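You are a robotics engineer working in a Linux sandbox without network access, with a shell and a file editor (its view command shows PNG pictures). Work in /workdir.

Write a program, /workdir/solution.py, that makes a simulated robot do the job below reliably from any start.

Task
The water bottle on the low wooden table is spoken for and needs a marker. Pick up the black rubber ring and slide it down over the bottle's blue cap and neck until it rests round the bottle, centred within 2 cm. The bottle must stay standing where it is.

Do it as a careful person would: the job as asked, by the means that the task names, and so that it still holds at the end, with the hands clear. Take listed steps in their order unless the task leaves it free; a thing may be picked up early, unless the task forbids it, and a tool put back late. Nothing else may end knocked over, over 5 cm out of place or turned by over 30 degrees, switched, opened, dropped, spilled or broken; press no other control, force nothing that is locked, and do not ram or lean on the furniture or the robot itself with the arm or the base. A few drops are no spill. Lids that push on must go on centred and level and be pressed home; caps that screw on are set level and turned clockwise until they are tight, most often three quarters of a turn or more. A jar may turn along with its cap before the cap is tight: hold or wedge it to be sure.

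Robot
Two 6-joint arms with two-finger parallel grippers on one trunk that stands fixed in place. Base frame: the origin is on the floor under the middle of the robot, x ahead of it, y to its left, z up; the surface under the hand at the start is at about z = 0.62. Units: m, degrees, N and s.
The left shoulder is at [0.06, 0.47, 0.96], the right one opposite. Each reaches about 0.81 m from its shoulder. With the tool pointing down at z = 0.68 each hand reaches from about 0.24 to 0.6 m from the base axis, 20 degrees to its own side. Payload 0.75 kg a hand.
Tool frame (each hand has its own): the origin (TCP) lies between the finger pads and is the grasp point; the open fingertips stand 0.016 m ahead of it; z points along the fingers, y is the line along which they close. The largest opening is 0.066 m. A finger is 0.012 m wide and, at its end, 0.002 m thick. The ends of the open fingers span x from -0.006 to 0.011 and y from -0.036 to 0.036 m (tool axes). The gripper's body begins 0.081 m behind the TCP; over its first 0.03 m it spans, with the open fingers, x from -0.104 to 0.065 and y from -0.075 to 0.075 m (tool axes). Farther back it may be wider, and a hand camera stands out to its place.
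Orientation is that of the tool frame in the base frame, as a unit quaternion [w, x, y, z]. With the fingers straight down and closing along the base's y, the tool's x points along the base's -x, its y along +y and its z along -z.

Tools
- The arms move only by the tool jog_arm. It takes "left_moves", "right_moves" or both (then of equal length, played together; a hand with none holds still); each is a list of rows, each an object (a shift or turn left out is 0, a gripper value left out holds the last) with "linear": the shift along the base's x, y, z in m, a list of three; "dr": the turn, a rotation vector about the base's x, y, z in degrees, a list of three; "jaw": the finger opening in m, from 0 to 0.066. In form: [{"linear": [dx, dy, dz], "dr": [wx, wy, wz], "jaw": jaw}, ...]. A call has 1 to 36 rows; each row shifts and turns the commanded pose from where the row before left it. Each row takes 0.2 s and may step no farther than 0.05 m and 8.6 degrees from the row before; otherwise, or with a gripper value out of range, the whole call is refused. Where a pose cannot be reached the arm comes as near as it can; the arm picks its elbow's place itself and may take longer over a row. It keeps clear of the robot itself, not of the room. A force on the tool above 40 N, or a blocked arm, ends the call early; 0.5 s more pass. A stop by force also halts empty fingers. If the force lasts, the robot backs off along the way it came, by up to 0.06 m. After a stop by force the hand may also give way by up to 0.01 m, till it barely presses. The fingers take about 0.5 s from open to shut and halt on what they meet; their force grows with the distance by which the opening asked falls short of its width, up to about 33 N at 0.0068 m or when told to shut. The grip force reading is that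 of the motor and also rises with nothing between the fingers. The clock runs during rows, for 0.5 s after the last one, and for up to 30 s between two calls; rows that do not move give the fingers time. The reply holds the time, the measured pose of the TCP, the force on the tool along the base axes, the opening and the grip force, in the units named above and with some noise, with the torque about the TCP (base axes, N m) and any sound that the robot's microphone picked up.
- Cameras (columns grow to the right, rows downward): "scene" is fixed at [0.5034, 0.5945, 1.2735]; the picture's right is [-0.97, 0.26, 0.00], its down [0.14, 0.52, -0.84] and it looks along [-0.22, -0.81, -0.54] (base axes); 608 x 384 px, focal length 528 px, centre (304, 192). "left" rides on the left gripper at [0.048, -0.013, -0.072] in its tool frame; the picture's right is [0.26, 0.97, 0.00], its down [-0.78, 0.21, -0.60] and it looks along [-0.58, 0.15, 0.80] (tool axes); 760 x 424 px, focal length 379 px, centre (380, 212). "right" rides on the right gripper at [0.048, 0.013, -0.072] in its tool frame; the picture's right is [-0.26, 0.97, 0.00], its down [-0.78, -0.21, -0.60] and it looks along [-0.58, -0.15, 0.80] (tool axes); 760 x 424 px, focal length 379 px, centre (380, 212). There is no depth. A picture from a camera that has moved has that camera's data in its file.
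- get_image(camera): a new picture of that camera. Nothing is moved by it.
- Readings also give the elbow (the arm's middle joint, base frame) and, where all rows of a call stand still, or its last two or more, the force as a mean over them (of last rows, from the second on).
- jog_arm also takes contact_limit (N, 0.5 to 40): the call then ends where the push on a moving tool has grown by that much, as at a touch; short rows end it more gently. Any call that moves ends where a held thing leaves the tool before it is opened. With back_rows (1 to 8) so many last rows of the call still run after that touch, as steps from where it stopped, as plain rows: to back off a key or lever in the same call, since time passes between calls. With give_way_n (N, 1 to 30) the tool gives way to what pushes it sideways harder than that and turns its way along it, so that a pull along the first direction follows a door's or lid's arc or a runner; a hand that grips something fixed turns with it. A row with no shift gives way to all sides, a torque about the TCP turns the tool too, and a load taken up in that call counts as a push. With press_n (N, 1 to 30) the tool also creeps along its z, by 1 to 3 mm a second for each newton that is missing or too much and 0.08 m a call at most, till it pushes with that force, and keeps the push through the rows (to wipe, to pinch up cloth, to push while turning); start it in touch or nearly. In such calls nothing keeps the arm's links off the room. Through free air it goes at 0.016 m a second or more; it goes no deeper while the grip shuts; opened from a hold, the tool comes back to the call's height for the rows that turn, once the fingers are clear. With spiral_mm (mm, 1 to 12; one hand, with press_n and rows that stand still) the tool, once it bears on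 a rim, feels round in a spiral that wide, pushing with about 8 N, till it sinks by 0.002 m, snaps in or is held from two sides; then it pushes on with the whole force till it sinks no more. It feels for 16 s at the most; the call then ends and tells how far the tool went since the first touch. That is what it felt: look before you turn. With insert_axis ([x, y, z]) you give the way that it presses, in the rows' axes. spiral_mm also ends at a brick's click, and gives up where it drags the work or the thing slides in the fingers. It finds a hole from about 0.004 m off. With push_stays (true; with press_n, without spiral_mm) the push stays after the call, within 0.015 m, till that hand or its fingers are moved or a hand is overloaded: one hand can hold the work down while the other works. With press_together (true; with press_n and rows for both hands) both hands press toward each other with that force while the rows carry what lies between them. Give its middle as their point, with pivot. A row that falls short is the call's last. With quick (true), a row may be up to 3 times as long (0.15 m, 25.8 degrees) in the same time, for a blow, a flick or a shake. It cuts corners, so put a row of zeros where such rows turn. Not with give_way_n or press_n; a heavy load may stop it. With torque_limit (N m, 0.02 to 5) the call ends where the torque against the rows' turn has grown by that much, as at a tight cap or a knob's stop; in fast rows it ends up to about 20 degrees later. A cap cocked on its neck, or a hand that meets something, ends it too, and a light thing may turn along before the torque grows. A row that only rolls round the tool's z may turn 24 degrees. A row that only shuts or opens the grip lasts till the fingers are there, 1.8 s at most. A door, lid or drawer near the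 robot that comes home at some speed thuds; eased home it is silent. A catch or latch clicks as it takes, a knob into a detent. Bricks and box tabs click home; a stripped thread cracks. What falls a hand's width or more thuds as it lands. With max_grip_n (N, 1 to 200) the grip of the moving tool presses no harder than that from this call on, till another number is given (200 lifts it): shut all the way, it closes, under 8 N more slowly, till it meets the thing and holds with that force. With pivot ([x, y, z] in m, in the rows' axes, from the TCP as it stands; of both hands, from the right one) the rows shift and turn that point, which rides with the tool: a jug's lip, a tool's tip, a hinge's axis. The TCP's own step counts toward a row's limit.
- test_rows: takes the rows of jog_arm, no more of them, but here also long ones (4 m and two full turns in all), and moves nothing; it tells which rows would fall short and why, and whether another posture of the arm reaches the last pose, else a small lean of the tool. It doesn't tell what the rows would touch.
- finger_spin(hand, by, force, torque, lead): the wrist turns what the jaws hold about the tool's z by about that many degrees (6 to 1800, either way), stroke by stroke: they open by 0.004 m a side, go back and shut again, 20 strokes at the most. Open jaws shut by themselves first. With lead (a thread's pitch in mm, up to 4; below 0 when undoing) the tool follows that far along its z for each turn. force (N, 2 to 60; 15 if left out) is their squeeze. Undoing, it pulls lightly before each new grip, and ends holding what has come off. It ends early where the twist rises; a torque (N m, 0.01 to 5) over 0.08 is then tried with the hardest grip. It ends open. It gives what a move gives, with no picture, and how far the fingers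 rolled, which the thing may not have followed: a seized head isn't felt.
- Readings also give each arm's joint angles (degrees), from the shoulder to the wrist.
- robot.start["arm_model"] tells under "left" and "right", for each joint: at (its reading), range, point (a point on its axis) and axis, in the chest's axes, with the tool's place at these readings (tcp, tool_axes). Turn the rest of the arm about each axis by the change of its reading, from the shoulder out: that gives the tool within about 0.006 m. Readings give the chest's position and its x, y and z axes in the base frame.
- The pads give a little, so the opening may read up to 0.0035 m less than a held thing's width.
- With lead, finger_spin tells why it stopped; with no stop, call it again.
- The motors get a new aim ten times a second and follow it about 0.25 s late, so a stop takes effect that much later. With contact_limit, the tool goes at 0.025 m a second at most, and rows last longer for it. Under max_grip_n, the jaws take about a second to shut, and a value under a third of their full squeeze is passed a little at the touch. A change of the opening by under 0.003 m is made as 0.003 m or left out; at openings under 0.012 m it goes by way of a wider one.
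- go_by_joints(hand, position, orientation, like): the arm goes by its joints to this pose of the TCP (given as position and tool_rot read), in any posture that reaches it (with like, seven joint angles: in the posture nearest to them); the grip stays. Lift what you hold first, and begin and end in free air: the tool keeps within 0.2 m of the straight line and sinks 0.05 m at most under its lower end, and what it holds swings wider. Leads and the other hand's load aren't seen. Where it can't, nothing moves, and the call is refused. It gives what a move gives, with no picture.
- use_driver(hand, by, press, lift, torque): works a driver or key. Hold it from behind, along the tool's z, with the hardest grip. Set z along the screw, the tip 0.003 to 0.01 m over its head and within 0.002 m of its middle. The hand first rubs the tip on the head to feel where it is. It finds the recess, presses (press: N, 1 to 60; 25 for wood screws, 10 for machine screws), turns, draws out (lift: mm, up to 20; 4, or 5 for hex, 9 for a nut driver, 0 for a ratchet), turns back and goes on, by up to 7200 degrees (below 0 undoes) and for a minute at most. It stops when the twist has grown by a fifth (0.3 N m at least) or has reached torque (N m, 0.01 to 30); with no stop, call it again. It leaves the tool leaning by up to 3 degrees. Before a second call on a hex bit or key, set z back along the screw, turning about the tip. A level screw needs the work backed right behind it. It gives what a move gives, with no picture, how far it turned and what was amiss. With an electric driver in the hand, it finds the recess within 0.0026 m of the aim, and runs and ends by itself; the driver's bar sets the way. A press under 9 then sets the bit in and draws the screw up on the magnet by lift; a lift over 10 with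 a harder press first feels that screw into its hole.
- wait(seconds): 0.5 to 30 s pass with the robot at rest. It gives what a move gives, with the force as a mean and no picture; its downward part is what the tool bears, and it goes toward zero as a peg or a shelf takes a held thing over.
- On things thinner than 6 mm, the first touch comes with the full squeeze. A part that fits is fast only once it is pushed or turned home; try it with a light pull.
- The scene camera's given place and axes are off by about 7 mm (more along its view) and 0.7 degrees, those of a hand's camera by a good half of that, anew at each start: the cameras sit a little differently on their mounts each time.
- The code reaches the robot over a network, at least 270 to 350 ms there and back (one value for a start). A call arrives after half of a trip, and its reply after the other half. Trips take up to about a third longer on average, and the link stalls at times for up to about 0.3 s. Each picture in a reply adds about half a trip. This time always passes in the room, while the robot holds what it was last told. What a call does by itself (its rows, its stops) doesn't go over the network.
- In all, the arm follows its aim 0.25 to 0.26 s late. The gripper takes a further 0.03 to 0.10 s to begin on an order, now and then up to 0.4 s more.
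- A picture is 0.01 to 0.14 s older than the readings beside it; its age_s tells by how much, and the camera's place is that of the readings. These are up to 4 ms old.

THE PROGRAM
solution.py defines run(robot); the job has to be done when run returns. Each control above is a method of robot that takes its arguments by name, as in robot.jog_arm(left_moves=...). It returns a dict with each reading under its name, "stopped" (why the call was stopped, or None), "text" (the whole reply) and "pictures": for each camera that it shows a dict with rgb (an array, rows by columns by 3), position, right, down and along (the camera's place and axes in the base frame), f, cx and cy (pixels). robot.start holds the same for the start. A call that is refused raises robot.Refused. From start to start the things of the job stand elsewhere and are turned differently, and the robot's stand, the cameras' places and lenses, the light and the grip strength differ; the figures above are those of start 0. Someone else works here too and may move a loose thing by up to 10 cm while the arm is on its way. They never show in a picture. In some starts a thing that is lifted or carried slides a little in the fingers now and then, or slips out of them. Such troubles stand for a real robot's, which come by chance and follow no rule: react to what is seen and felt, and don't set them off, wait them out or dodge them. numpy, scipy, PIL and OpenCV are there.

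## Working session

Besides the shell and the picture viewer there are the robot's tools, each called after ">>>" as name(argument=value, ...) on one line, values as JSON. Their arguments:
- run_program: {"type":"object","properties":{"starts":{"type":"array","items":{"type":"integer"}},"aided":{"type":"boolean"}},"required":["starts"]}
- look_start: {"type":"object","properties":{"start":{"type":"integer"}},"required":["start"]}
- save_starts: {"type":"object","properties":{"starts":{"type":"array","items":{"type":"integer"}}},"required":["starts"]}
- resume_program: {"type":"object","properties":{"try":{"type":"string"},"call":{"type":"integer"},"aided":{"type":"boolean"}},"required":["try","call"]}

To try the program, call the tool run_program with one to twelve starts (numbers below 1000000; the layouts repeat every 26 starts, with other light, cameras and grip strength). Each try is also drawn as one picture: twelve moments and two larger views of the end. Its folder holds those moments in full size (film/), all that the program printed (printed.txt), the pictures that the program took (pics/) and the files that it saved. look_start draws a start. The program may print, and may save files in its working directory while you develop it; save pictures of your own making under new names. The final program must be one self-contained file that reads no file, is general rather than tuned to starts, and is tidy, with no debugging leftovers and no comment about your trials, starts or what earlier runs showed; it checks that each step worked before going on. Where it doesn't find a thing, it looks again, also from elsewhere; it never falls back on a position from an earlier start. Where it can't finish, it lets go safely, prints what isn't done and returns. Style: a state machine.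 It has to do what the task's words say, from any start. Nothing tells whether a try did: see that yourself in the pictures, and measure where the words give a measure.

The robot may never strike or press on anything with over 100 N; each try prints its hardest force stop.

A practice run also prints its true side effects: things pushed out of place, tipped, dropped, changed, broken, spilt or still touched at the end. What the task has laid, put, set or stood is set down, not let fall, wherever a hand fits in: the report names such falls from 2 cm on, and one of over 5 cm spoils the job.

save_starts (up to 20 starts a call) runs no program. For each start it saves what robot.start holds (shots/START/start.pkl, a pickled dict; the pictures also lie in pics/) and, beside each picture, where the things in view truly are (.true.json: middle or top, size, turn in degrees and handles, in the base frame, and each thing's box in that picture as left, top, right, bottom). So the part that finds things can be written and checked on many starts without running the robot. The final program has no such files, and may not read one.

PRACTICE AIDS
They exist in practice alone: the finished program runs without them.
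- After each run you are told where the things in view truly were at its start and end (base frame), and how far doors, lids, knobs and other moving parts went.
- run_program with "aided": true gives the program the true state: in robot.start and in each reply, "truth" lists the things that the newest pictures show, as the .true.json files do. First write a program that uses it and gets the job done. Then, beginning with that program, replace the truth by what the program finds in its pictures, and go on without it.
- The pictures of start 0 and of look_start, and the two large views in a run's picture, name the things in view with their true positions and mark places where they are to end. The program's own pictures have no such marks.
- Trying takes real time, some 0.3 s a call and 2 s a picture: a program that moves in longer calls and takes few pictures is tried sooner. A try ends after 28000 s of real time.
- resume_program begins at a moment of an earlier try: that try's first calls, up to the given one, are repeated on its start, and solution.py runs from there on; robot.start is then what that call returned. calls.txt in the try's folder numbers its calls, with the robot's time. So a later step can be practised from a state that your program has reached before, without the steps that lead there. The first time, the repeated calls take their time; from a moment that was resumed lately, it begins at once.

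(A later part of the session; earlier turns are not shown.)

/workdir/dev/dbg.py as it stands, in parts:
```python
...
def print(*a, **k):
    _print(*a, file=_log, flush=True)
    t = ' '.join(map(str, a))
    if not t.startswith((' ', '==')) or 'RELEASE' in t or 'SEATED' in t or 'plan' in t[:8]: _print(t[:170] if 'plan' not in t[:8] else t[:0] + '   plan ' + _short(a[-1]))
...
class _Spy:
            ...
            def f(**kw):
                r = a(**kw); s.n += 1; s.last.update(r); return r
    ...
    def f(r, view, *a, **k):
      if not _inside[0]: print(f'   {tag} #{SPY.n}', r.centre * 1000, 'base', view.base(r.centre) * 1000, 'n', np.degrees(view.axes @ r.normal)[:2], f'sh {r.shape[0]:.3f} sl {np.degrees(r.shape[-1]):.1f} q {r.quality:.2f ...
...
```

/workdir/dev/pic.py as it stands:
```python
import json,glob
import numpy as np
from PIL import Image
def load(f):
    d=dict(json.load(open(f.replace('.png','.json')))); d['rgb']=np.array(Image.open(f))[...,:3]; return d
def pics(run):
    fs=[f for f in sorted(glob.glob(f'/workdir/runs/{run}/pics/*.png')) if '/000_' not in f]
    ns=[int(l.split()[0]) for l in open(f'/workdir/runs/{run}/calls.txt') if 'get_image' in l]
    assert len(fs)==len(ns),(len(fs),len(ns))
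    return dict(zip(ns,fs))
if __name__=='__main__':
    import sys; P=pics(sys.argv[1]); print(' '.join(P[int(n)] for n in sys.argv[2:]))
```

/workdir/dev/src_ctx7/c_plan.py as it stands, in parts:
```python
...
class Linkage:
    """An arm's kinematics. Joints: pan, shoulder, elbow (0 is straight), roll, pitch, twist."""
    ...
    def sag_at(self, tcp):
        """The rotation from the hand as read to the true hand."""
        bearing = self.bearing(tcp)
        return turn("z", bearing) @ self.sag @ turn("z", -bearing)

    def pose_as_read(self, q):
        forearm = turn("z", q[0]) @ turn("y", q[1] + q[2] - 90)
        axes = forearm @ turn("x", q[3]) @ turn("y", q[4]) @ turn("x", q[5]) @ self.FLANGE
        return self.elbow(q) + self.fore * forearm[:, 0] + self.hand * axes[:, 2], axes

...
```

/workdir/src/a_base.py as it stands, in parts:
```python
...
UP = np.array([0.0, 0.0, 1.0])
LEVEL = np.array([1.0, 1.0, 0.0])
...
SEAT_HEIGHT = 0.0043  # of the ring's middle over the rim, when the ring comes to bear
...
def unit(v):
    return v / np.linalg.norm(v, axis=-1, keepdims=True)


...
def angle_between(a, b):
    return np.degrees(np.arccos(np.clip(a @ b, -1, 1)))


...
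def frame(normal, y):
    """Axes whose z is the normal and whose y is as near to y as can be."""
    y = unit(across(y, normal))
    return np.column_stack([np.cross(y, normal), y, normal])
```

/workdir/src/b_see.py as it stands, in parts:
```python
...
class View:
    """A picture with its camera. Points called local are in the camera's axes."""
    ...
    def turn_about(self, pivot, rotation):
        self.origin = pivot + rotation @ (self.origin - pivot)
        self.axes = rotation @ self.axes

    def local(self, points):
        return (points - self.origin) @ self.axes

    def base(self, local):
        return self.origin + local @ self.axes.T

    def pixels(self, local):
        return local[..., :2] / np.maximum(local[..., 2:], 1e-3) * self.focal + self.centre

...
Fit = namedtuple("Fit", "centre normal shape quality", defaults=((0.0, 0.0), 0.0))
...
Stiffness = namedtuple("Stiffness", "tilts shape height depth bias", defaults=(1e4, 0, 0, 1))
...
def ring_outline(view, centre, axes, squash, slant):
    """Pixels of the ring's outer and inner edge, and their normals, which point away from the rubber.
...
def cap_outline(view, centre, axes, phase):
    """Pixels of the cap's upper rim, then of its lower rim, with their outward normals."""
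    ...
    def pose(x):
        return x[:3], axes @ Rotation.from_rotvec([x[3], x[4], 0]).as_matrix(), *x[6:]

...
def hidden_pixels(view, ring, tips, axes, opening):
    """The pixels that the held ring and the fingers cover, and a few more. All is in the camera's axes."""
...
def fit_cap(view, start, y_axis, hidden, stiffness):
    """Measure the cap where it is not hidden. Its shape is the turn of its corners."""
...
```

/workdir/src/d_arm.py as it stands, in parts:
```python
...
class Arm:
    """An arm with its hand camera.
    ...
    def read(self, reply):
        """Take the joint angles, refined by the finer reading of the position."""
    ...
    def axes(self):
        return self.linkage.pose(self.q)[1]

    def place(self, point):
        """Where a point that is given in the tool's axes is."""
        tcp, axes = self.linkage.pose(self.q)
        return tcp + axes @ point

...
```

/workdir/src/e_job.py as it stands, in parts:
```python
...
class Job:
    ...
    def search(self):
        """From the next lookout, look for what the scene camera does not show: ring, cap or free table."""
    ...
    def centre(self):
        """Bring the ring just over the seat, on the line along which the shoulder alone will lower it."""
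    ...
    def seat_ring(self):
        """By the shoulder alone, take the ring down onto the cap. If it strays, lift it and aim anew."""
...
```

View /workdir/dev/m.png

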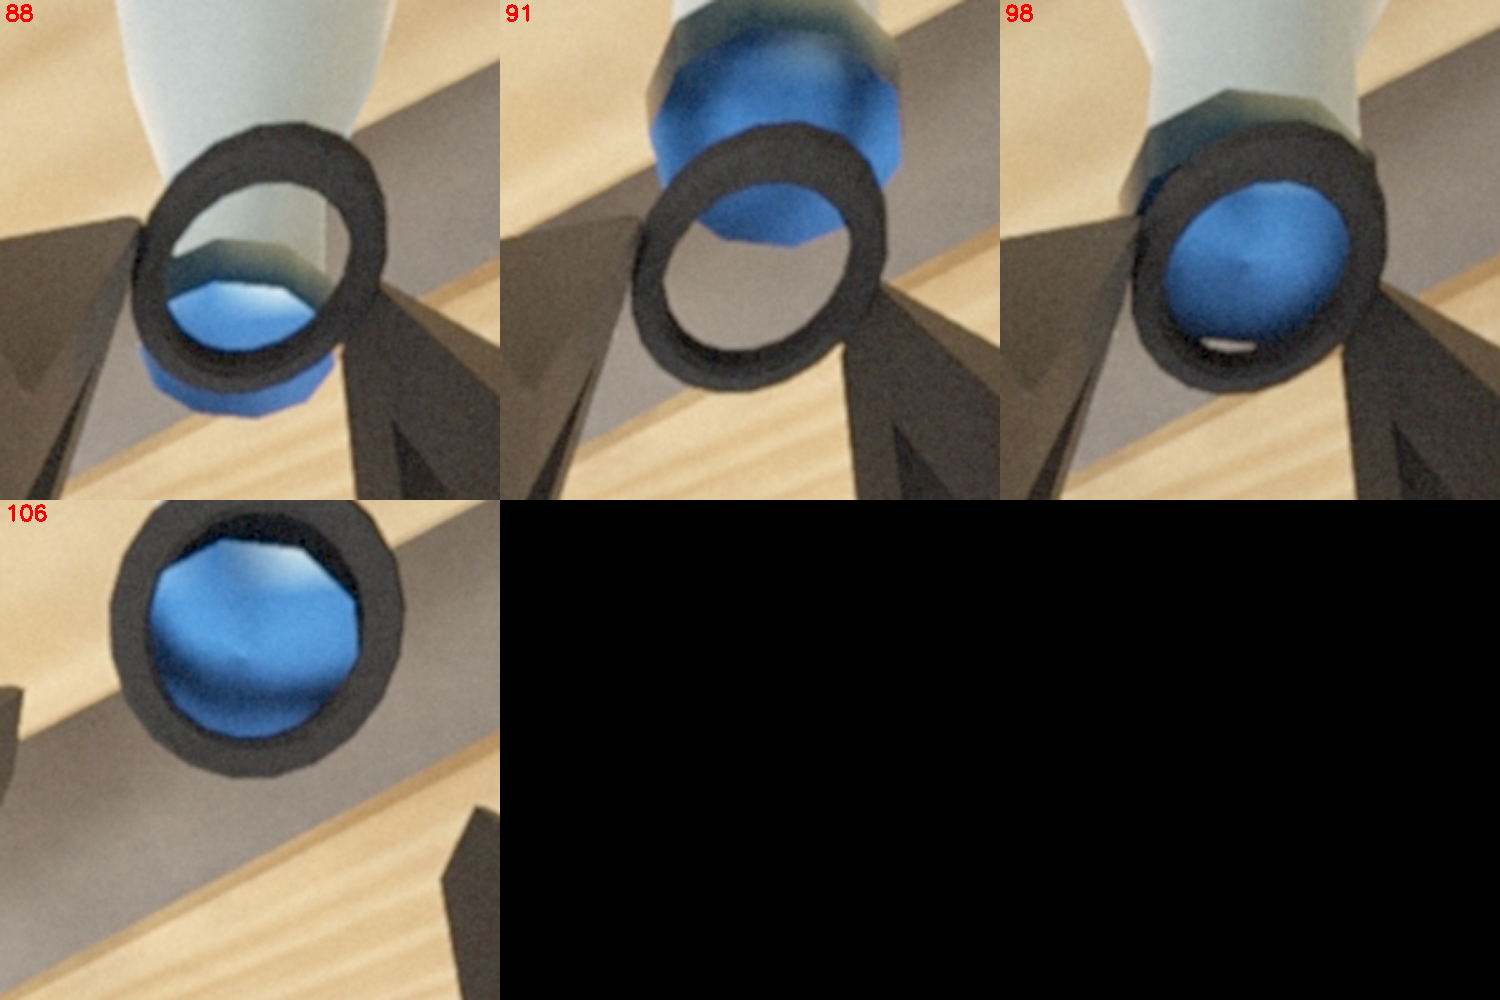

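```bash
cd /workdir; cat dev/tlast.py; ls runs/041_start43 runs/040_start26
```

```text
import sys,re,glob,pickle; sys.path.insert(0,'/workdir/dev'); 
exec(''.join(open(f'/workdir/src/{n}.py').read() for n in 'a_base b_see c_plan d_arm'.split()))
from pic import *
np.set_printoptions(precision=2,suppress=True,linewidth=200)
def one(f):
    run=f.split('/')[1]; n=int(re.search(r'state_(\d+)',f)[1]); P=pics(run)
    if n not in P: return run+' no pic'
    d=pickle.load(open(f,'rb')); a=Arm.__new__(Arm); vars(a).update(d['_arm']); a.linkage=Linkage.__new__(Linkage); vars(a.linkage).update(d['_link'])
    v=View(load(P[n])); tcp=a.linkage.pose(a.q)[0]; v.turn_about(tcp,a.linkage.sag_at(tcp))
    held=Fit(*d['held']); seat=d['seat']; y=v.axes.T@a.axes[:,1]
    L=open(f'runs/{run}/log.txt').read()
    pre=L[:L.index(f'== release #{n} ')]; post=L[L.index(f'== release #{n} '):]
    phase=float(re.findall(r'CAP .* sh (\S+)',pre)[-1])
    nm=np.array(re.search(r'SEATED.*normal \[(.*?)\]',post)[1].split(),float); tt=re.search(r'SEATED.* t(\d+) bot',post)[1]
    hidden=hidden_pixels(v,held,v.local(a.place(a.tips)),v.axes.T@a.axes,a.opening)
    rim=seat-SEAT_HEIGHT*UP
    cap=fit_cap(v,Fit(v.local(rim),v.axes.T@UP,np.array([phase])),y,hidden,Stiffness(1e5,1e4,100,30))
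    yh=unit(a.axes[:,1]*LEVEL); H=np.column_stack([np.cross(yh,UP),yh,UP])
    ring=fit_ring(v,held,y,(6,3,2),Stiffness(0,(2000,60)))
    rc=v.base(ring.centre*held.centre[2]/ring.centre[2])
    return f'{run:14s} miss {(a.place(d["held_at"])-seat)@H*1000} cap-shift {(v.base(cap.centre)-rim)@H*1000} q{cap.quality:.2f} ring-shift {(rc-a.place(d["held_at"]))@H*1000} => {((rc-v.base(cap.centre))@H*1000)[:2]} final {nm} t{tt} roll {np.degrees(a.axes[2,1]):.1f} ringn {np.degrees(a.axes@d["held_normal"]@H)[:2]} tw {a.q[5]:.0f}'
from multiprocessing import Pool
with Pool(6) as p:
    for o in p.map(one,sys.argv[1:]): print(o)
runs/040_start26:
calls.txt
film
film.png
log.txt
pics
printed.txt
solution.py
state_132.pkl

runs/041_start43:
calls.txt
film
film.png
log.txt
pics
printed.txt
solution.py
state_98.pkl
```

```bash
cd /workdir; cat > dev/tlast2.py <<'E'
import sys,re,glob,pickle; sys.path.insert(0,'/workdir/dev'); 
exec(''.join(open(f'/workdir/src/{n}.py').read() for n in 'a_base b_see c_plan d_arm'.split()))
from pic import *
np.set_printoptions(precision=2,suppress=True,linewidth=200,floatmode='fixed',sign=' ')
def one(f):
    run=f.split('/')[1]; n=int(re.search(r'state_(\d+)',f)[1]); P=pics(run)
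    if n not in P: return run+' no pic'
    d=pickle.load(open(f,'rb')); a=Arm.__new__(Arm); vars(a).update(d['_arm']); a.linkage=Linkage.__new__(Linkage); vars(a.linkage).update(d['_link'])
    v=View(load(P[n])); tcp=a.linkage.pose(a.q)[0]; v.turn_about(tcp,a.linkage.sag_at(tcp))
    held=Fit(*d['held']); seat=d['seat']; y=v.axes.T@a.axes[:,1]
    L=open(f'runs/{run}/log.txt').read()
    pre=L[:L.index(f'== release #{n} ')]; post=L[L.index(f'== release #{n} '):]
    phase=float(re.findall(r'CAP .* sh (\S+)',pre)[-1])
    m=re.search(r'SEATED.*normal \[(.*?)\]',post); nm=np.array(m[1].split(),float)
    hidden=hidden_pixels(v,held,v.local(a.place(a.tips)),v.axes.T@a.axes,a.opening)
    rim=seat-SEAT_HEIGHT*UP
    cap=fit_cap(v,Fit(v.local(rim),v.axes.T@UP,np.array([phase])),y,hidden,Stiffness(tilts=1e5,shape=100,height=1e4,bias=30))
    yh=unit(a.axes[:,1]*LEVEL); H=np.column_stack([np.cross(yh,UP),yh,UP])
    rc=a.place(d['held_at']); los=angle_between(unit(v.origin-rc),UP)
    if len(sys.argv)==2:
        im=cv2.resize(v.rgb[...,::-1].astype(np.uint8),None,fx=5,fy=5,interpolation=cv2.INTER_CUBIC)
        for c,col in ((v.local(rim),(0,0,255)),(cap.centre,(0,255,0))):
            for p in cap_outline(v,c,frame(v.axes.T@UP,y),phase)[0]: cv2.circle(im,tuple(np.round((p+.5)*5-.5).astype(int)),2,col,-1)
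        for p in ring_outline(v,held.centre,frame(held.normal,y),*held.shape)[0]: cv2.circle(im,tuple(np.round((p+.5)*5-.5).astype(int)),2,(0,255,255),-1)
        c=(v.pixels(held.centre)*5).astype(int); cv2.imwrite('dev/m.png',im[max(c[1]-450,0):c[1]+400,c[0]-450:c[0]+450])
    return f'{run:14s} los {los:3.0f} miss {(rc-seat)@H*1000} capshift {((v.base(cap.centre)-rim)@H*1000)[:2]} q{cap.quality:.2f} => {((rc-v.base(cap.centre))@H*1000)[:2]} final {nm} ringn {np.degrees(a.axes@d["held_normal"]@H)[:2]}'
from multiprocessing import Pool
with Pool(6) as p:
    for o in p.map(one,sys.argv[1:]): print(o)
E
python3 dev/tlast2.py runs/04[01]*/state_*.pkl runs/039_start{109,124,135,150,31,46,57,72,98}/state_*.pkl; python3 dev/tlast2.py runs/041_start43/state_98.pkl
```

```text
040_start109   los  32 miss [ 0.23 -0.12  1.04] capshift [ 0.18 -0.05] q0.19 => [ 0.05 -0.08] final [ 12.93 -15.07] ringn [ 1.46 -0.44]
040_start26    los  47 miss [ 0.79 -0.40  0.87] capshift [-0.50  0.20] q0.28 => [ 1.29 -0.60] final [-14.82 -18.83] ringn [ 1.75 -1.36]
040_start27    los  52 miss [-0.13 -0.20  0.47] capshift [ 0.31 -0.03] q0.26 => [-0.44 -0.17] final [10.08 -3.33] ringn [ 1.46 -0.12]
040_start28    los   8 miss [-0.61 -0.32  1.38] capshift [-0.00 -0.00] q0.00 => [-0.61 -0.32] final [ 15.57 -18.04] ringn [ 0.94  0.75]
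040_start29    los  22 miss [ 0.04  0.04  0.61] capshift [-2.03  1.61] q0.07 => [ 2.07 -1.57] final [-1.05 -0.14] ringn [ 3.62 -0.29]
040_start30    los   7 miss [ 0.54  0.05  1.69] capshift [ 0.00  0.00] q0.00 => [ 0.54  0.05] final [ 4.89  3.80] ringn [ 5.73 -0.88]
040_start32    los  22 miss [-0.09 -0.49  0.84] capshift [-2.09  0.90] q0.07 => [ 1.99 -1.39] final [-9.61 -2.87] ringn [ 1.85 -0.60]
040_start33    los   5 miss [ 0.15  0.22  1.39] capshift [ 0.00  0.00] q0.00 => [ 0.15  0.22] final [ 2.52  8.44] ringn [ 2.58  0.68]
040_start34    los  22 miss [ 0.24  0.19  1.00] capshift [-0.09  0.18] q0.11 => [ 0.33  0.01] final [-0.52 -0.25] ringn [ 3.34 -1.37]
040_start35    los  32 miss [-0.25 -0.01  0.43] capshift [-0.01  0.10] q0.12 => [-0.24 -0.11] final [-2.55 -4.84] ringn [ 1.63  0.15]
040_start36    los  38 miss [ 0.28 -0.16  0.75] capshift [-0.01  0.12] q0.26 => [ 0.29 -0.28] final [-5.19 -2.22] ringn [ 1.10 -0.62]
040_start83    los  10 miss [-0.36  0.07  0.70] capshift [ 0.00  0.00] q0.00 => [-0.36  0.07] final [-4.62  7.28] ringn [ 0.36  0.66]
041_start37    los  32 miss [ 0.70  0.14  0.15] capshift [ 0.16  0.22] q0.17 => [ 0.54 -0.08] final [-3.02  1.74] ringn [ 1.36  0.08]
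041_start38    los  17 miss [ 0.18 -0.07  0.18] capshift [ 0.00 -0.00] q0.00 => [ 0.18 -0.07] final [-5.55  1.41] ringn [ 2.36 -0.48]
041_start39    los  27 miss [-0.07 -0.35  1.32] capshift [-0.22 -0.12] q0.11 => [ 0.15 -0.24] final [-1.23 -4.40] ringn [ 2.08  0.53]
041_start40    los  39 miss [ 0.30  0.13  0.59] capshift [-0.18 -0.06] q0.19 => [ 0.48  0.20] final [-1.35  0.04] ringn [-0.01 -0.18]
041_start41    los  22 miss [ 0.12 -0.51  1.34] capshift [ 0.00  0.00] q0.00 => [ 0.12 -0.51] final [-7.00 -2.38] ringn [ 0.30 -0.38]
041_start42    los  13 miss [-0.46 -0.24  0.46] capshift [-0.00 -0.00] q0.00 => [-0.46 -0.24] final [-1.15 -0.93] ringn [ 2.39 -2.43]
041_start43    los  40 miss [-0.37 -0.05 -0.39] capshift [ 0.41  0.13] q0.18 => [-0.78 -0.18] final [ 32.44 -18.94] ringn [ 0.79  0.15]
041_start44    los  40 miss [ 0.43 -0.10  0.31] capshift [-0.03 -0.14] q0.21 => [ 0.46  0.04] final [-11.15  -1.57] ringn [ 2.08  0.15]
041_start45    los  54 miss [-0.27 -0.28 -0.63] capshift [ 0.01  0.17] q0.26 => [-0.28 -0.45] final [-0.35  1.56] ringn [ 0.66 -0.25]
041_start47    los  32 miss [-0.48  0.22 -1.17] capshift [-0.22  0.05] q0.15 => [-0.26  0.17] final [ 2.94 -1.08] ringn [ 2.73  0.03]
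041_start48    los   5 miss [-0.18 -0.00  0.09] capshift [-0.00  0.00] q0.00 => [-0.18 -0.00] final [ -1.31 -11.36] ringn [ 1.10  2.02]
041_start49    los  27 miss [ 0.10 -0.18  0.62] capshift [-0.38  0.16] q0.12 => [ 0.48 -0.34] final [-15.38  -0.51] ringn [ 0.24  0.03]
039_start109   los  35 miss [ 0.44 -0.26  0.80] capshift [ 0.06 -0.19] q0.29 => [ 0.38 -0.07] final [-29.72   6.62] ringn [ 2.55  0.18]
039_start109   los  28 miss [-0.58  0.05  1.16] capshift [ 0.18 -0.25] q0.11 => [-0.77  0.30] final [ 6.52  0.15] ringn [ 1.61 -0.47]
039_start124   los  35 miss [ 0.35  0.20  1.01] capshift [ 0.05 -0.24] q0.23 => [ 0.31  0.43] final [ 0.20  1.33] ringn [ 2.00 -0.10]
039_start135   los  32 miss [ 0.38  0.40  1.08] capshift [ 0.82 -0.44] q0.18 => [-0.45  0.85] final [ 10.08   6.87] ringn [ 1.96 -0.04]
039_start150   los  33 miss [-0.49  0.14  0.78] capshift [ 0.06 -0.62] q0.15 => [-0.55  0.75] final [ 0.19  4.15] ringn [ 2.91 -0.82]
039_start31    los  26 miss [-0.05  0.07  0.19] capshift [ 0.00  0.00] q0.00 => [-0.05  0.07] final [ 5.99 -0.30] ringn [ 0.75  1.03]
039_start46    los  31 miss [-0.26  0.13  1.24] capshift [ 0.26  0.07] q0.15 => [-0.52  0.06] final [ 0.00  0.94] ringn [ 3.35 -0.62]
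039_start57    los  24 miss [ 0.09  0.19  1.04] capshift [ 0.13 -0.63] q0.10 => [-0.03  0.82] final [  1.68  20.12] ringn [ 3.54 -0.40]
039_start72    los  32 miss [ 0.03  0.27  0.85] capshift [ 0.19 -0.25] q0.15 => [-0.16  0.52] final [-1.55 11.41] ringn [ 3.31 -0.57]
039_start98    los  35 miss [-0.05 -0.29 -0.02] capshift [ 0.07 -0.19] q0.17 => [-0.13 -0.10] final [  2.97 -16.21] ringn [ 1.69 -0.13]
041_start43    los  40 miss [-0.37 -0.05 -0.39] capshift [ 0.41  0.13] q0.18 => [-0.78 -0.18] final [ 32.44 -18.94] ringn [ 0.79  0.15]
```

View /workdir/dev/m.png

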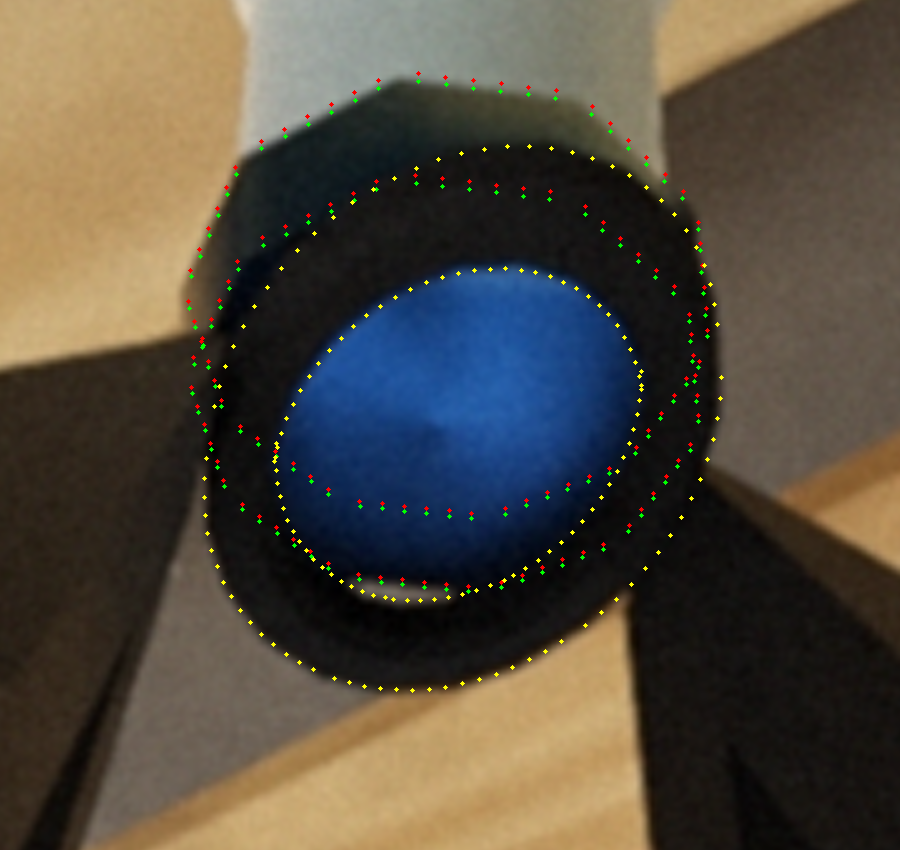

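```bash
cd /workdir; ls runs/*/state_*.pkl | sed 's/_start.*//' | sort | uniq -c; cat > dev/tlast3.py <<'E'
import sys,re,glob,pickle; sys.path.insert(0,'/workdir/dev'); 
exec(''.join(open(f'/workdir/src/{n}.py').read() for n in 'a_base b_see c_plan d_arm'.split()))
from pic import *
np.set_printoptions(precision=2,suppress=True,linewidth=200,floatmode='fixed',sign=' ')
def one(f):
  try:
    run=f.split('/')[1]; n=int(re.search(r'state_(\d+)',f)[1]); P=pics(run)
    if n not in P or 'start83' in run and '039' in run: return None
    d=pickle.load(open(f,'rb')); a=Arm.__new__(Arm); vars(a).update(d['_arm']); a.linkage=Linkage.__new__(Linkage); vars(a.linkage).update(d['_link'])
    v=View(load(P[n])); tcp=a.linkage.pose(a.q)[0]; v.turn_about(tcp,a.linkage.sag_at(tcp))
    held=Fit(*d['held']); seat=d['seat']; y=v.axes.T@a.axes[:,1]
    L=open(f'runs/{run}/log.txt').read()
    pre=L[:L.index(f'== release #{n} ')]; post=L[L.index(f'== release #{n} '):]
    phase=float(re.findall(r'CAP .* sh (\S+)',pre)[-1])
    m=re.search(r'SEATED.*normal \[(.*?)\]',post); nm=np.array(m[1].split(),float)
    hidden=hidden_pixels(v,held,v.local(a.place(a.tips)),v.axes.T@a.axes,a.opening)
    rim=seat-SEAT_HEIGHT*UP
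    cap=fit_cap(v,Fit(v.local(rim),v.axes.T@UP,np.array([phase])),y,hidden,Stiffness(tilts=1e5,shape=100,height=1e4,bias=30))
    yh=unit(a.axes[:,1]*LEVEL); H=np.column_stack([np.cross(yh,UP),yh,UP])
    rc=a.place(d['held_at']); los=angle_between(unit(v.origin-rc),UP)
    return run,np.r_[los,(rc-seat)@H*1000,((v.base(cap.centre)-rim)@H*1000)[:2],cap.quality,-nm[0],nm[1],np.degrees(a.axes@d["held_normal"]@H)[:2],a.linkage.outward]
  except Exception as e: return None
from multiprocessing import Pool
with Pool(6) as p: R=[r for r in p.map(one,sys.argv[1:]) if r]
pickle.dump(R,open('dev/last.pkl','wb')); print(len(R))
E
python3 dev/tlast3.py runs/*/state_*.pkl; python3 - <<'E'
import pickle,numpy as np
np.set_printoptions(precision=2,suppress=True,linewidth=200)
R=pickle.load(open('dev/last.pkl','rb')); A=np.array([r[1] for r in R])
los,mx,my,mz,cx,cy,q,fx,fy,nx,ny,side=A.T
for lo in (0,0.1,0.14,0.18):
    k=q>=lo; print('q>=',lo,k.sum())
    for name,m,c,f,n in (('x',mx,cx,fx,nx),('y',my,cy,fy,ny)):
        for X in (np.c_[m,np.ones(len(m))],np.c_[m,c,np.ones(len(m))],np.c_[m,c,n,mz,side,np.ones(len(m))]):
            b=np.linalg.lstsq(X[k],f[k],rcond=None)[0]; print('  ',name,b,'resid %.1f of %.1f'%((f[k]-X[k]@b).std(),f[k].std()))
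E
```

```text
      8 runs/030
      9 runs/031
     10 runs/032
     10 runs/039
     12 runs/040
     12 runs/041
44
q>= 0 44
   x [ 9.84 -0.88] resid 9.8 of 10.4
   x [ 9.61 -7.18 -1.42] resid 9.2 of 10.4
   x [10.79 -7.08 -0.82  2.95 -3.56  1.11] resid 8.9 of 10.4
   y [13.81 -1.26] resid 8.1 of 8.7
   y [13.07 -3.1  -1.17] resid 8.0 of 8.7
   y [14.92 -2.67 -1.4   3.16 -2.   -1.63] resid 7.7 of 8.7
q>= 0.1 30
   x [14.42 -0.5 ] resid 9.5 of 10.7
   x [ 12.26 -21.12   0.12] resid 7.6 of 10.7
   x [ 12.11 -21.94   1.99   2.58  -1.59  -3.46] resid 7.1 of 10.7
   y [20.74 -1.44] resid 7.8 of 9.1
   y [ 19.4  -10.59  -1.83] resid 7.3 of 9.1
   y [ 18.5  -11.35   2.11   2.58  -2.1   -1.19] resid 7.1 of 9.1
q>= 0.14 24
   x [15.84 -1.47] resid 10.0 of 11.4
   x [ 14.03 -20.41  -0.37] resid 8.2 of 11.4
   x [ 16.41 -20.76   4.56   4.41  -5.91  -5.35] resid 6.4 of 11.4
   y [21.23 -2.34] resid 7.7 of 9.2
   y [20.63 -6.29 -2.5 ] resid 7.6 of 9.2
   y [ 14.28 -10.51   3.96   3.77  -3.93  -0.19] resid 7.2 of 9.2
q>= 0.18 17
   x [26.33 -4.39] resid 10.4 of 13.1
   x [ 20.25 -21.29  -1.99] resid 8.8 of 13.1
   x [ 13.36 -25.55   9.03   2.54  -8.28  -7.68] resid 6.8 of 13.1
   y [19.23 -1.64] resid 8.0 of 9.4
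   y [19.41  1.   -1.61] resid 8.0 of 9.4
   y [ 8.02 -6.22  8.01  2.46 -3.62  1.34] resid 7.2 of 9.4
```

```bash
cd /workdir; python3 - <<'E'
import re,glob,numpy as np
np.set_printoptions(precision=2,suppress=True,linewidth=200,floatmode='fixed',sign=' ')
V=lambda s: np.array(s.split(),float)
for f in sorted(glob.glob('runs/04[01]*/log.txt')):
    L=open(f).read(); print(f.split('/')[1])
    for m in re.finditer(r'sighted \[(.*?)\]\n== centre.*?\n((?:   mv.*\n)*)== seat_ring.*\n((?:   mv.*\n)*)   ring #\d+ \[.*?\] base \[(.*?)\] n \[(.*?)\].*q (\S+)',L):
        seat=V(m[1]); cm=re.findall(r'to \[(.*?)\] err \[(.*?)\] dq \[(.*?)\]',m[2]); dm=re.findall(r'to \[(.*?)\] err \[(.*?)\] dq \[(.*?)\]',m[3])
        print('    centre',len(cm),'down',len(dm),'miss',V(m[4])-seat,'dq',sum(V(d[2]) for d in dm)[[0,2,3,4]] if dm else '', 'seat',seat,'n',m[5],'q',m[6])
E
```

```text
040_start109
    centre 8 down 3 miss [ 0.16 -0.16  0.83] dq [-0.01  0.44  0.00 -0.59] seat [ 459.56  119.10  852.41] n  0.72 -1.19 q 0.67
040_start26
    centre 8 down 1 miss [ 0.27  0.06 -0.73] dq [ 0.03  0.01  0.08 -0.06] seat [ 515.24   12.64  844.97] n -0.86 -0.01 q 0.57
    centre 10 down 1 miss [ 1.08  0.01  1.15] dq [ 0.00  0.26  0.20 -0.48] seat [ 514.78   12.83  844.94] n -0.58 -0.34 q 0.70
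    centre 6 down 2 miss [-0.96 -0.36  0.90] dq [ 0.02  0.35 -0.40 -0.27] seat [ 514.81   12.84  844.92] n -0.   -1.14 q 0.60
    centre 3 down 1 miss [ 0.08 -0.83  0.50] dq [-0.05  0.34  0.09 -0.54] seat [ 514.69   12.95  844.80] n  0.43 -2.27 q 0.54
040_start27
    centre 12 down 1 miss [-0.43 -0.42  0.25] dq [ 0.03  0.06 -0.09 -0.04] seat [ 521.51   49.29  852.13] n  1.16 -1.13 q 0.51
040_start28
    centre 11 down 1 miss [-1.66  0.16  1.17] dq [ 0.00  0.43 -0.50 -0.08] seat [ 354.33 -106.82  832.47] n -0.41 -0.51 q 0.78
    centre 11 down 4 miss [-0.69 -0.15  1.22] dq [-0.02  0.11 -0.09  0.11] seat [ 354.13 -106.96  832.42] n -0.8  1.1 q 0.78
    centre 10 down 4 miss [-0.02 -1.02  1.32] dq [-0.06  0.11  0.11 -0.38] seat [ 354.05 -107.19  832.40] n -0.62  1.69 q 0.75
040_start29
    centre 8 down 1 miss [ 0.49 -0.43  0.17] dq [-0.02  0.22  0.09 -0.46] seat [ 442.60  135.48  853.34] n  0.03 -0.2  q 0.78
    centre 3 down 3 miss [ 0.00 -0.75  1.69] dq [-0.01  0.17 -0.11 -0.21] seat [ 442.64  135.26  853.51] n  0.7  -0.89 q 0.66
    centre 4 down 1 miss [ 0.19 -0.10  0.38] dq [ 0.00  0.12  0.00 -0.08] seat [ 442.60  135.31  854.25] n  1.05 -1.33 q 0.74
040_start30
    centre 4 down 2 miss [ 0.24 -0.62  1.42] dq [-0.01 -0.06 -0.01 -0.03] seat [ 277.68  181.66  858.00] n  1.59 -2.96 q 0.53
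    centre 3 down 2 miss [ 0.03 -0.83  1.63] dq [ 0.04 -0.02  0.02 -0.12] seat [ 277.94  181.49  858.37] n  2.38 -3.94 q 0.44
    centre 5 down 2 miss [ 0.42 -0.25  1.41] dq [ 0.01  0.02  0.00 -0.02] seat [ 278.10  181.11  858.76] n  3.03 -5.18 q 0.41
040_start32
    centre 6 down 2 miss [-0.27 -0.07  0.86] dq [-0.08  0.03 -0.09  0.01] seat [ 391.76  174.06  848.73] n  0.54 -1.33 q 0.46
    centre 7 down 1 miss [-0.12 -0.46  0.33] dq [ 0.00  0.00  0.00 -0.23] seat [ 391.78  174.17  848.70] n -0.28 -0.66 q 0.47
    centre 4 down 2 miss [-0.77 -0.36  0.64] dq [ 0.00  0.32 -0.10 -0.41] seat [ 391.75  174.09  848.65] n  3.9  -4.21 q 0.39
040_start33
    centre 7 down 1 miss [ 0.21  0.08  1.52] dq [ 0.02  0.04  0.01 -0.09] seat [ 314.34  184.28  848.94] n  2.7  -1.86 q 0.49
040_start34
    centre 7 down 2 miss [-0.41 -0.35  1.01] dq [ 0.01  0.01 -0.09  0.01] seat [ 268.06  246.08  846.60] n  1.16 -1.89 q 0.53
    centre 5 down 2 miss [-0.27  0.71  1.18] dq [ 0.02  0.02  0.01  0.22] seat [ 267.93  246.21  846.40] n  2.29 -2.78 q 0.47
    centre 3 down 1 miss [ 0.55  0.03  1.23] dq [-0.05  0.01  0.13  0.02] seat [ 267.89  245.93  846.51] n  2.01 -2.85 q 0.52
040_start35
    centre 9 down 2 miss [-0.44 -0.01  0.57] dq [ 0.01 -0.05  0.00  0.04] seat [ 401.28  194.38  843.74] n -0.56  0.53 q 0.71
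040_start36
    centre 4 down 2 miss [ 0.14  0.54 -0.22] dq [ 0.02  0.08  0.00  0.07] seat [ 489.18   64.14  853.74] n -0.63 -0.66 q 0.73
    centre 3 down 1 miss [ 0.00 -0.30  0.64] dq [ 0.00  0.10  0.00 -0.21] seat [ 489.72   64.48  853.74] n  0.34 -1.1  q 0.74
040_start83
    centre 4 down 1 miss [ 0.07 -0.27  0.34] dq [-0.01  0.02 -0.01 -0.11] seat [ 462.19  124.28  846.86] n -0.16 -0.13 q 0.61
    centre 6 down 1 miss [ 0.79 -1.11  0.54] dq [ 0.01  0.05 -0.09 -0.33] seat [ 462.10  124.22  846.83] n 0.32 0.11 q 0.64
    centre 8 down 2 miss [ 0.11  0.20  0.83] dq [ 0.07  0.01 -0.01  0.08] seat [ 462.23  124.19  846.75] n  0.17 -0.96 q 0.66
041_start37
    centre 3 down 1 miss [-0.77 -0.15  0.18] dq [-0.02  0.04 -0.01  0.06] seat [ 416.02  410.42  845.62] n -0.25  0.41 q 0.41
    centre 9 down 2 miss [ 0.97  0.06  0.97] dq [ 0.01  0.03  0.00 -0.18] seat [ 415.88  410.39  845.72] n 0.82 0.29 q 0.43
    centre 4 down 1 miss [ 0.17  0.34 -0.17] dq [ 0.01 -0.02  0.01 -0.20] seat [ 415.86  410.42  845.70] n -2.5   0.47 q 0.38
041_start38
    centre 8 down 1 miss [-0.60  0.74  0.04] dq [ 0.05  0.10 -0.02  0.01] seat [ 319.38  181.51  850.10] n  0.65 -0.85 q 0.49
    centre 9 down 2 miss [ 0.75 -1.08  1.79] dq [ 0.01  0.04  0.00 -0.14] seat [ 319.54  181.14  850.08] n  0.02 -0.27 q 0.60
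    centre 3 down 1 miss [ 0.92 -0.75  0.93] dq [ 0.02  0.04 -0.04 -0.25] seat [ 319.49  181.13  850.18] n  0.59 -1.05 q 0.59
    centre 8 down 1 miss [ 0.38 -0.04  0.28] dq [-0.01  0.11  0.00 -0.31] seat [ 319.50  181.30  850.09] n -0.39 -0.26 q 0.58
041_start39
    centre 5 down 1 miss [-0.03 -0.08 -0.10] dq [-0.01  0.20  0.00 -0.08] seat [ 327.94    7.57  846.84] n -0.67 -0.45 q 0.38
    centre 7 down 2 miss [ 0.02 -0.41  1.39] dq [-0.02 -0.13 -0.11  0.14] seat [ 327.72    7.68  846.34] n 0.1  1.25 q 0.41
041_start40
    centre 9 down 1 miss [ 0.79 -0.22  1.29] dq [ 0.09 -0.01  0.00 -0.13] seat [ 495.96  113.23  853.05] n  0.7  -0.89 q 0.65
    centre 3 down 1 miss [-1.02  0.42 -0.42] dq [-0.03  0.18 -0.01  0.21] seat [ 495.73  112.95  853.11] n -0.53  0.27 q 0.66
    centre 3 down 2 miss [-0.02 -0.04  0.50] dq [-0.01  0.48  0.10 -0.52] seat [ 495.83  112.68  853.20] n -0.13 -0.06 q 0.64
041_start41
    centre 5 down 1 miss [ 0.20 -0.40  0.64] dq [-0.03 -0.03 -0.01  0.09] seat [ 392.18  292.30  842.53] n  1.42 -0.96 q 0.71
    centre 5 down 1 miss [ 0.81  0.29  0.20] dq [ 0.06 -0.03 -0.02 -0.12] seat [ 392.08  292.43  842.63] n  0.9  -0.74 q 0.63
    centre 13 down 1 miss [ 0.94 -0.27  0.19] dq [-0.01 -0.01  0.00 -0.11] seat [ 392.23  292.59  842.45] n -0.63 -0.   q 0.66
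    centre 7 down 1 miss [-0.07 -0.34  1.55] dq [-0.03  0.04 -0.01  0.01] seat [ 392.09  292.40  842.49] n -0.23 -0.29 q 0.55
041_start42
    centre 10 down 6 miss [-0.60  1.14  1.17] dq [-0.04  0.10  0.49 -0.21] seat [ 458.20   90.93  849.05] n -1.28 -1.28 q 0.79
    centre 12 down 1 miss [-0.44  0.34  0.19] dq [ 0.01  0.16  0.31 -0.34] seat [ 458.09   90.83  848.85] n -2.44 -0.54 q 0.70
041_start43
    centre 6 down 1 miss [-0.04 -0.66 -0.06] dq [ 0.01 -0.06 -0.10 -0.05] seat [ 508.74   55.32  846.50] n -0.01  0.03 q 0.64
    centre 5 down 1 miss [ 0.03  0.56  0.15] dq [-0.02  0.41  0.00 -0.40] seat [ 508.42   55.22  846.36] n -0.02  0.14 q 0.69
041_start44
    centre 4 down 2 miss [-0.56  0.32  1.69] dq [ 0.04  0.50 -0.09 -0.27] seat [ 554.78  182.78  848.42] n  1.34 -0.47 q 0.70
    centre 2 down 1 miss [ 0.18 -0.74  0.31] dq [ 0.03 -0.01 -0.09 -0.05] seat [ 554.90  183.00  848.45] n  1.53 -0.68 q 0.63
041_start45
    centre 12 down 1 miss [-0.76 -0.22  1.35] dq [ 0.01  0.57  0.20 -0.53] seat [ 340.48  123.50  854.33] n 0.38 0.5  q 0.41
    centre 7 down 1 miss [ 0.04 -0.10 -0.75] dq [-0.01 -0.06 -0.10  0.05] seat [ 340.52  123.40  854.64] n  0.03 -0.47 q 0.47
041_start47
    centre 7 down 2 miss [-0.01  0.78  1.15] dq [ 0.03  0.34  0.01 -0.52] seat [ 448.49 -102.97  846.43] n 0.76 0.93 q 0.63
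    centre 11 down 3 miss [ 0.14 -0.08 -0.63] dq [ 0.02  0.32  0.01 -0.19] seat [ 448.58 -102.98  846.10] n -0.69 -0.63 q 0.51
041_start48
    centre 7 down 1 miss [ 0.87 -0.99  0.69] dq [-0.01  0.08 -0.10 -0.52] seat [ 478.58    6.60  849.84] n -1.48 -0.21 q 0.75
    centre 7 down 1 miss [ 0.25 -0.29  0.92] dq [ 0.01  0.11 -0.20 -0.20] seat [ 478.38    6.42  849.71] n -2.06  0.3  q 0.80
041_start49
    centre 5 down 1 miss [ 0.64  0.65  0.86] dq [ 0.17  0.01 -0.12  0.02] seat [ 307.36  321.06  843.20] n  0.56 -0.55 q 0.71
    centre 3 down 1 miss [ 0.19 -0.05  0.59] dq [-0.01 -0.06 -0.10  0.08] seat [ 307.30  321.01  843.47] n -0.18  0.07 q 0.65
```

```bash
cd /workdir; cat > dev/tlast4.py <<'E'
import sys,re,glob,pickle; sys.path.insert(0,'/workdir/dev'); 
exec(''.join(open(f'/workdir/src/{n}.py').read() for n in 'a_base b_see c_plan d_arm'.split()))
from pic import *
np.set_printoptions(precision=2,suppress=True,linewidth=200,floatmode='fixed',sign=' ')
V=lambda s: np.array(s.split(),float)
def one(f):
    run=f.split('/')[1]; n=int(re.search(r'state_(\d+)',f)[1]); P=pics(run)
    d=pickle.load(open(f,'rb')); a=Arm.__new__(Arm); vars(a).update(d['_arm']); a.linkage=Linkage.__new__(Linkage); vars(a.linkage).update(d['_link'])
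    tcp0,ax0=a.linkage.pose_as_read(a.q); v0=View(load(P[n])); tl=v0.local(tcp0); al=v0.axes.T@ax0
    L=open(f'runs/{run}/log.txt').read(); out=run
    for m in re.finditer(r'CAP .* sh (\S+) .*\n   sighted \[(.*?)\]\n== centre.*?\n(?:   mv.*\n)*== seat_ring.*\n(?:   mv.*\n)*   ring #(\d+) \[(.*?)\]',L):
        v=View(load(P[int(m[3])])); tcp=v.base(tl); v.turn_about(tcp,a.linkage.sag_at(tcp)); axes=v.axes@al
        held=Fit(*d['held']); y=al[:,1]; rim=V(m[2])/1000-SEAT_HEIGHT*UP
        hidden=hidden_pixels(v,held,v.local(tcp+axes@a.tips),al,a.opening)
        cap=fit_cap(v,Fit(v.local(rim),v.axes.T@UP,np.array([float(m[1])])),y,hidden,Stiffness(tilts=1e5,shape=100,height=1e4,bias=30))
        yh=unit(axes[:,1]*LEVEL); H=np.column_stack([np.cross(yh,UP),yh,UP])
        if cap.quality>0: out+=f'\n     shift {((v.base(cap.centre)-rim)@H*1000)[:2]} q{cap.quality:.2f}  ringshift {((V(m[4])/1000-held.centre)@v.axes.T@H*1000)[:2]}'
    return out
from multiprocessing import Pool
with Pool(6) as p:
    for o in p.map(one,sys.argv[1:]):
        if o.count('\n')>1: print(o)
E
python3 dev/tlast4.py runs/04[01]*/state_*.pkl runs/039_start{124,135,150,31,46,57,72,98}/state_*.pkl
```

```text
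040_start26
     shift [-0.56 -0.06] q0.29  ringshift [-0.02  0.07]
     shift [-0.33  0.27] q0.41  ringshift [-0.00  0.01]
     shift [-0.46  0.18] q0.33  ringshift [ 0.00  0.03]
     shift [-0.47  0.20] q0.28  ringshift [ 0.01  0.05]
040_start29
     shift [ 0.04 -0.18] q0.10  ringshift [-0.01 -0.01]
     shift [ 0.14 -0.04] q0.13  ringshift [-0.04  0.01]
     shift [-1.92  1.54] q0.07  ringshift [-0.02 -0.02]
040_start32
     shift [-1.99  1.38] q0.07  ringshift [-0.17  0.02]
     shift [-2.40  1.10] q0.07  ringshift [-0.06 -0.20]
040_start36
     shift [ 0.17  0.38] q0.18  ringshift [-0.03  0.02]
     shift [ 0.00  0.11] q0.26  ringshift [-0.02  0.03]
041_start37
     shift [ 0.08  0.12] q0.11  ringshift [-0.16  0.07]
     shift [ 0.07  0.08] q0.19  ringshift [ 0.01 -0.00]
     shift [ 0.16  0.22] q0.17  ringshift [-0.42  0.09]
041_start39
     shift [ 0.30  0.20] q0.10  ringshift [-0.15  0.18]
     shift [-0.23 -0.12] q0.11  ringshift [-0.09  0.06]
041_start40
     shift [ 0.15 -0.38] q0.30  ringshift [-0.03 -0.01]
     shift [ 0.29  0.15] q0.12  ringshift [-0.01 -0.00]
     shift [-0.18 -0.07] q0.19  ringshift [ 0.00  0.00]
041_start41
     shift [-0.36  0.02] q0.11  ringshift [-0.30 -0.02]
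     shift [-0.29 -0.20] q0.12  ringshift [-0.25 -0.02]
     shift [-0.20 -0.36] q0.12  ringshift [-0.09  0.01]
041_start43
     shift [ 0.13 -0.31] q0.23  ringshift [-0.02  0.01]
     shift [ 0.41  0.12] q0.18  ringshift [-0.00 -0.00]
041_start44
     shift [ 0.13  0.08] q0.24  ringshift [-0.00  0.00]
     shift [-0.04 -0.14] q0.19  ringshift [-0.00  0.00]
041_start45
     shift [ 0.01  0.00] q0.25  ringshift [-0.04 -0.04]
     shift [ 0.01  0.17] q0.26  ringshift [ 0.02 -0.01]
041_start47
     shift [-0.14  0.01] q0.21  ringshift [ 0.00 -0.03]
     shift [-0.21  0.06] q0.15  ringshift [ 0.11 -0.16]
041_start49
     shift [-0.05  0.13] q0.12  ringshift [-0.02 -0.04]
     shift [-0.37  0.12] q0.12  ringshift [-0.07 -0.00]
039_start135
     shift [ 0.44  0.04] q0.12  ringshift [-0.06  0.03]
     shift [ 0.83 -0.45] q0.18  ringshift [ 0.14  0.06]
039_start150
     shift [-0.19 -0.28] q0.17  ringshift [-0.01  0.06]
     shift [ 0.06 -0.62] q0.15  ringshift [-0.08  0.00]
039_start46
     shift [ 0.23 -0.40] q0.18  ringshift [-0.25 -0.08]
     shift [ 0.25  0.08] q0.15  ringshift [ 0.01  0.03]
039_start57
     shift [ 0.22 -0.03] q0.13  ringshift [ 0.15 -0.03]
     shift [ 0.08 -0.54] q0.10  ringshift [ 0.05 -0.18]
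039_start72
     shift [ 0.33 -0.29] q0.10  ringshift [ 0.07  0.08]
     shift [ 0.19 -0.25] q0.15  ringshift [-0.10 -0.01]
```

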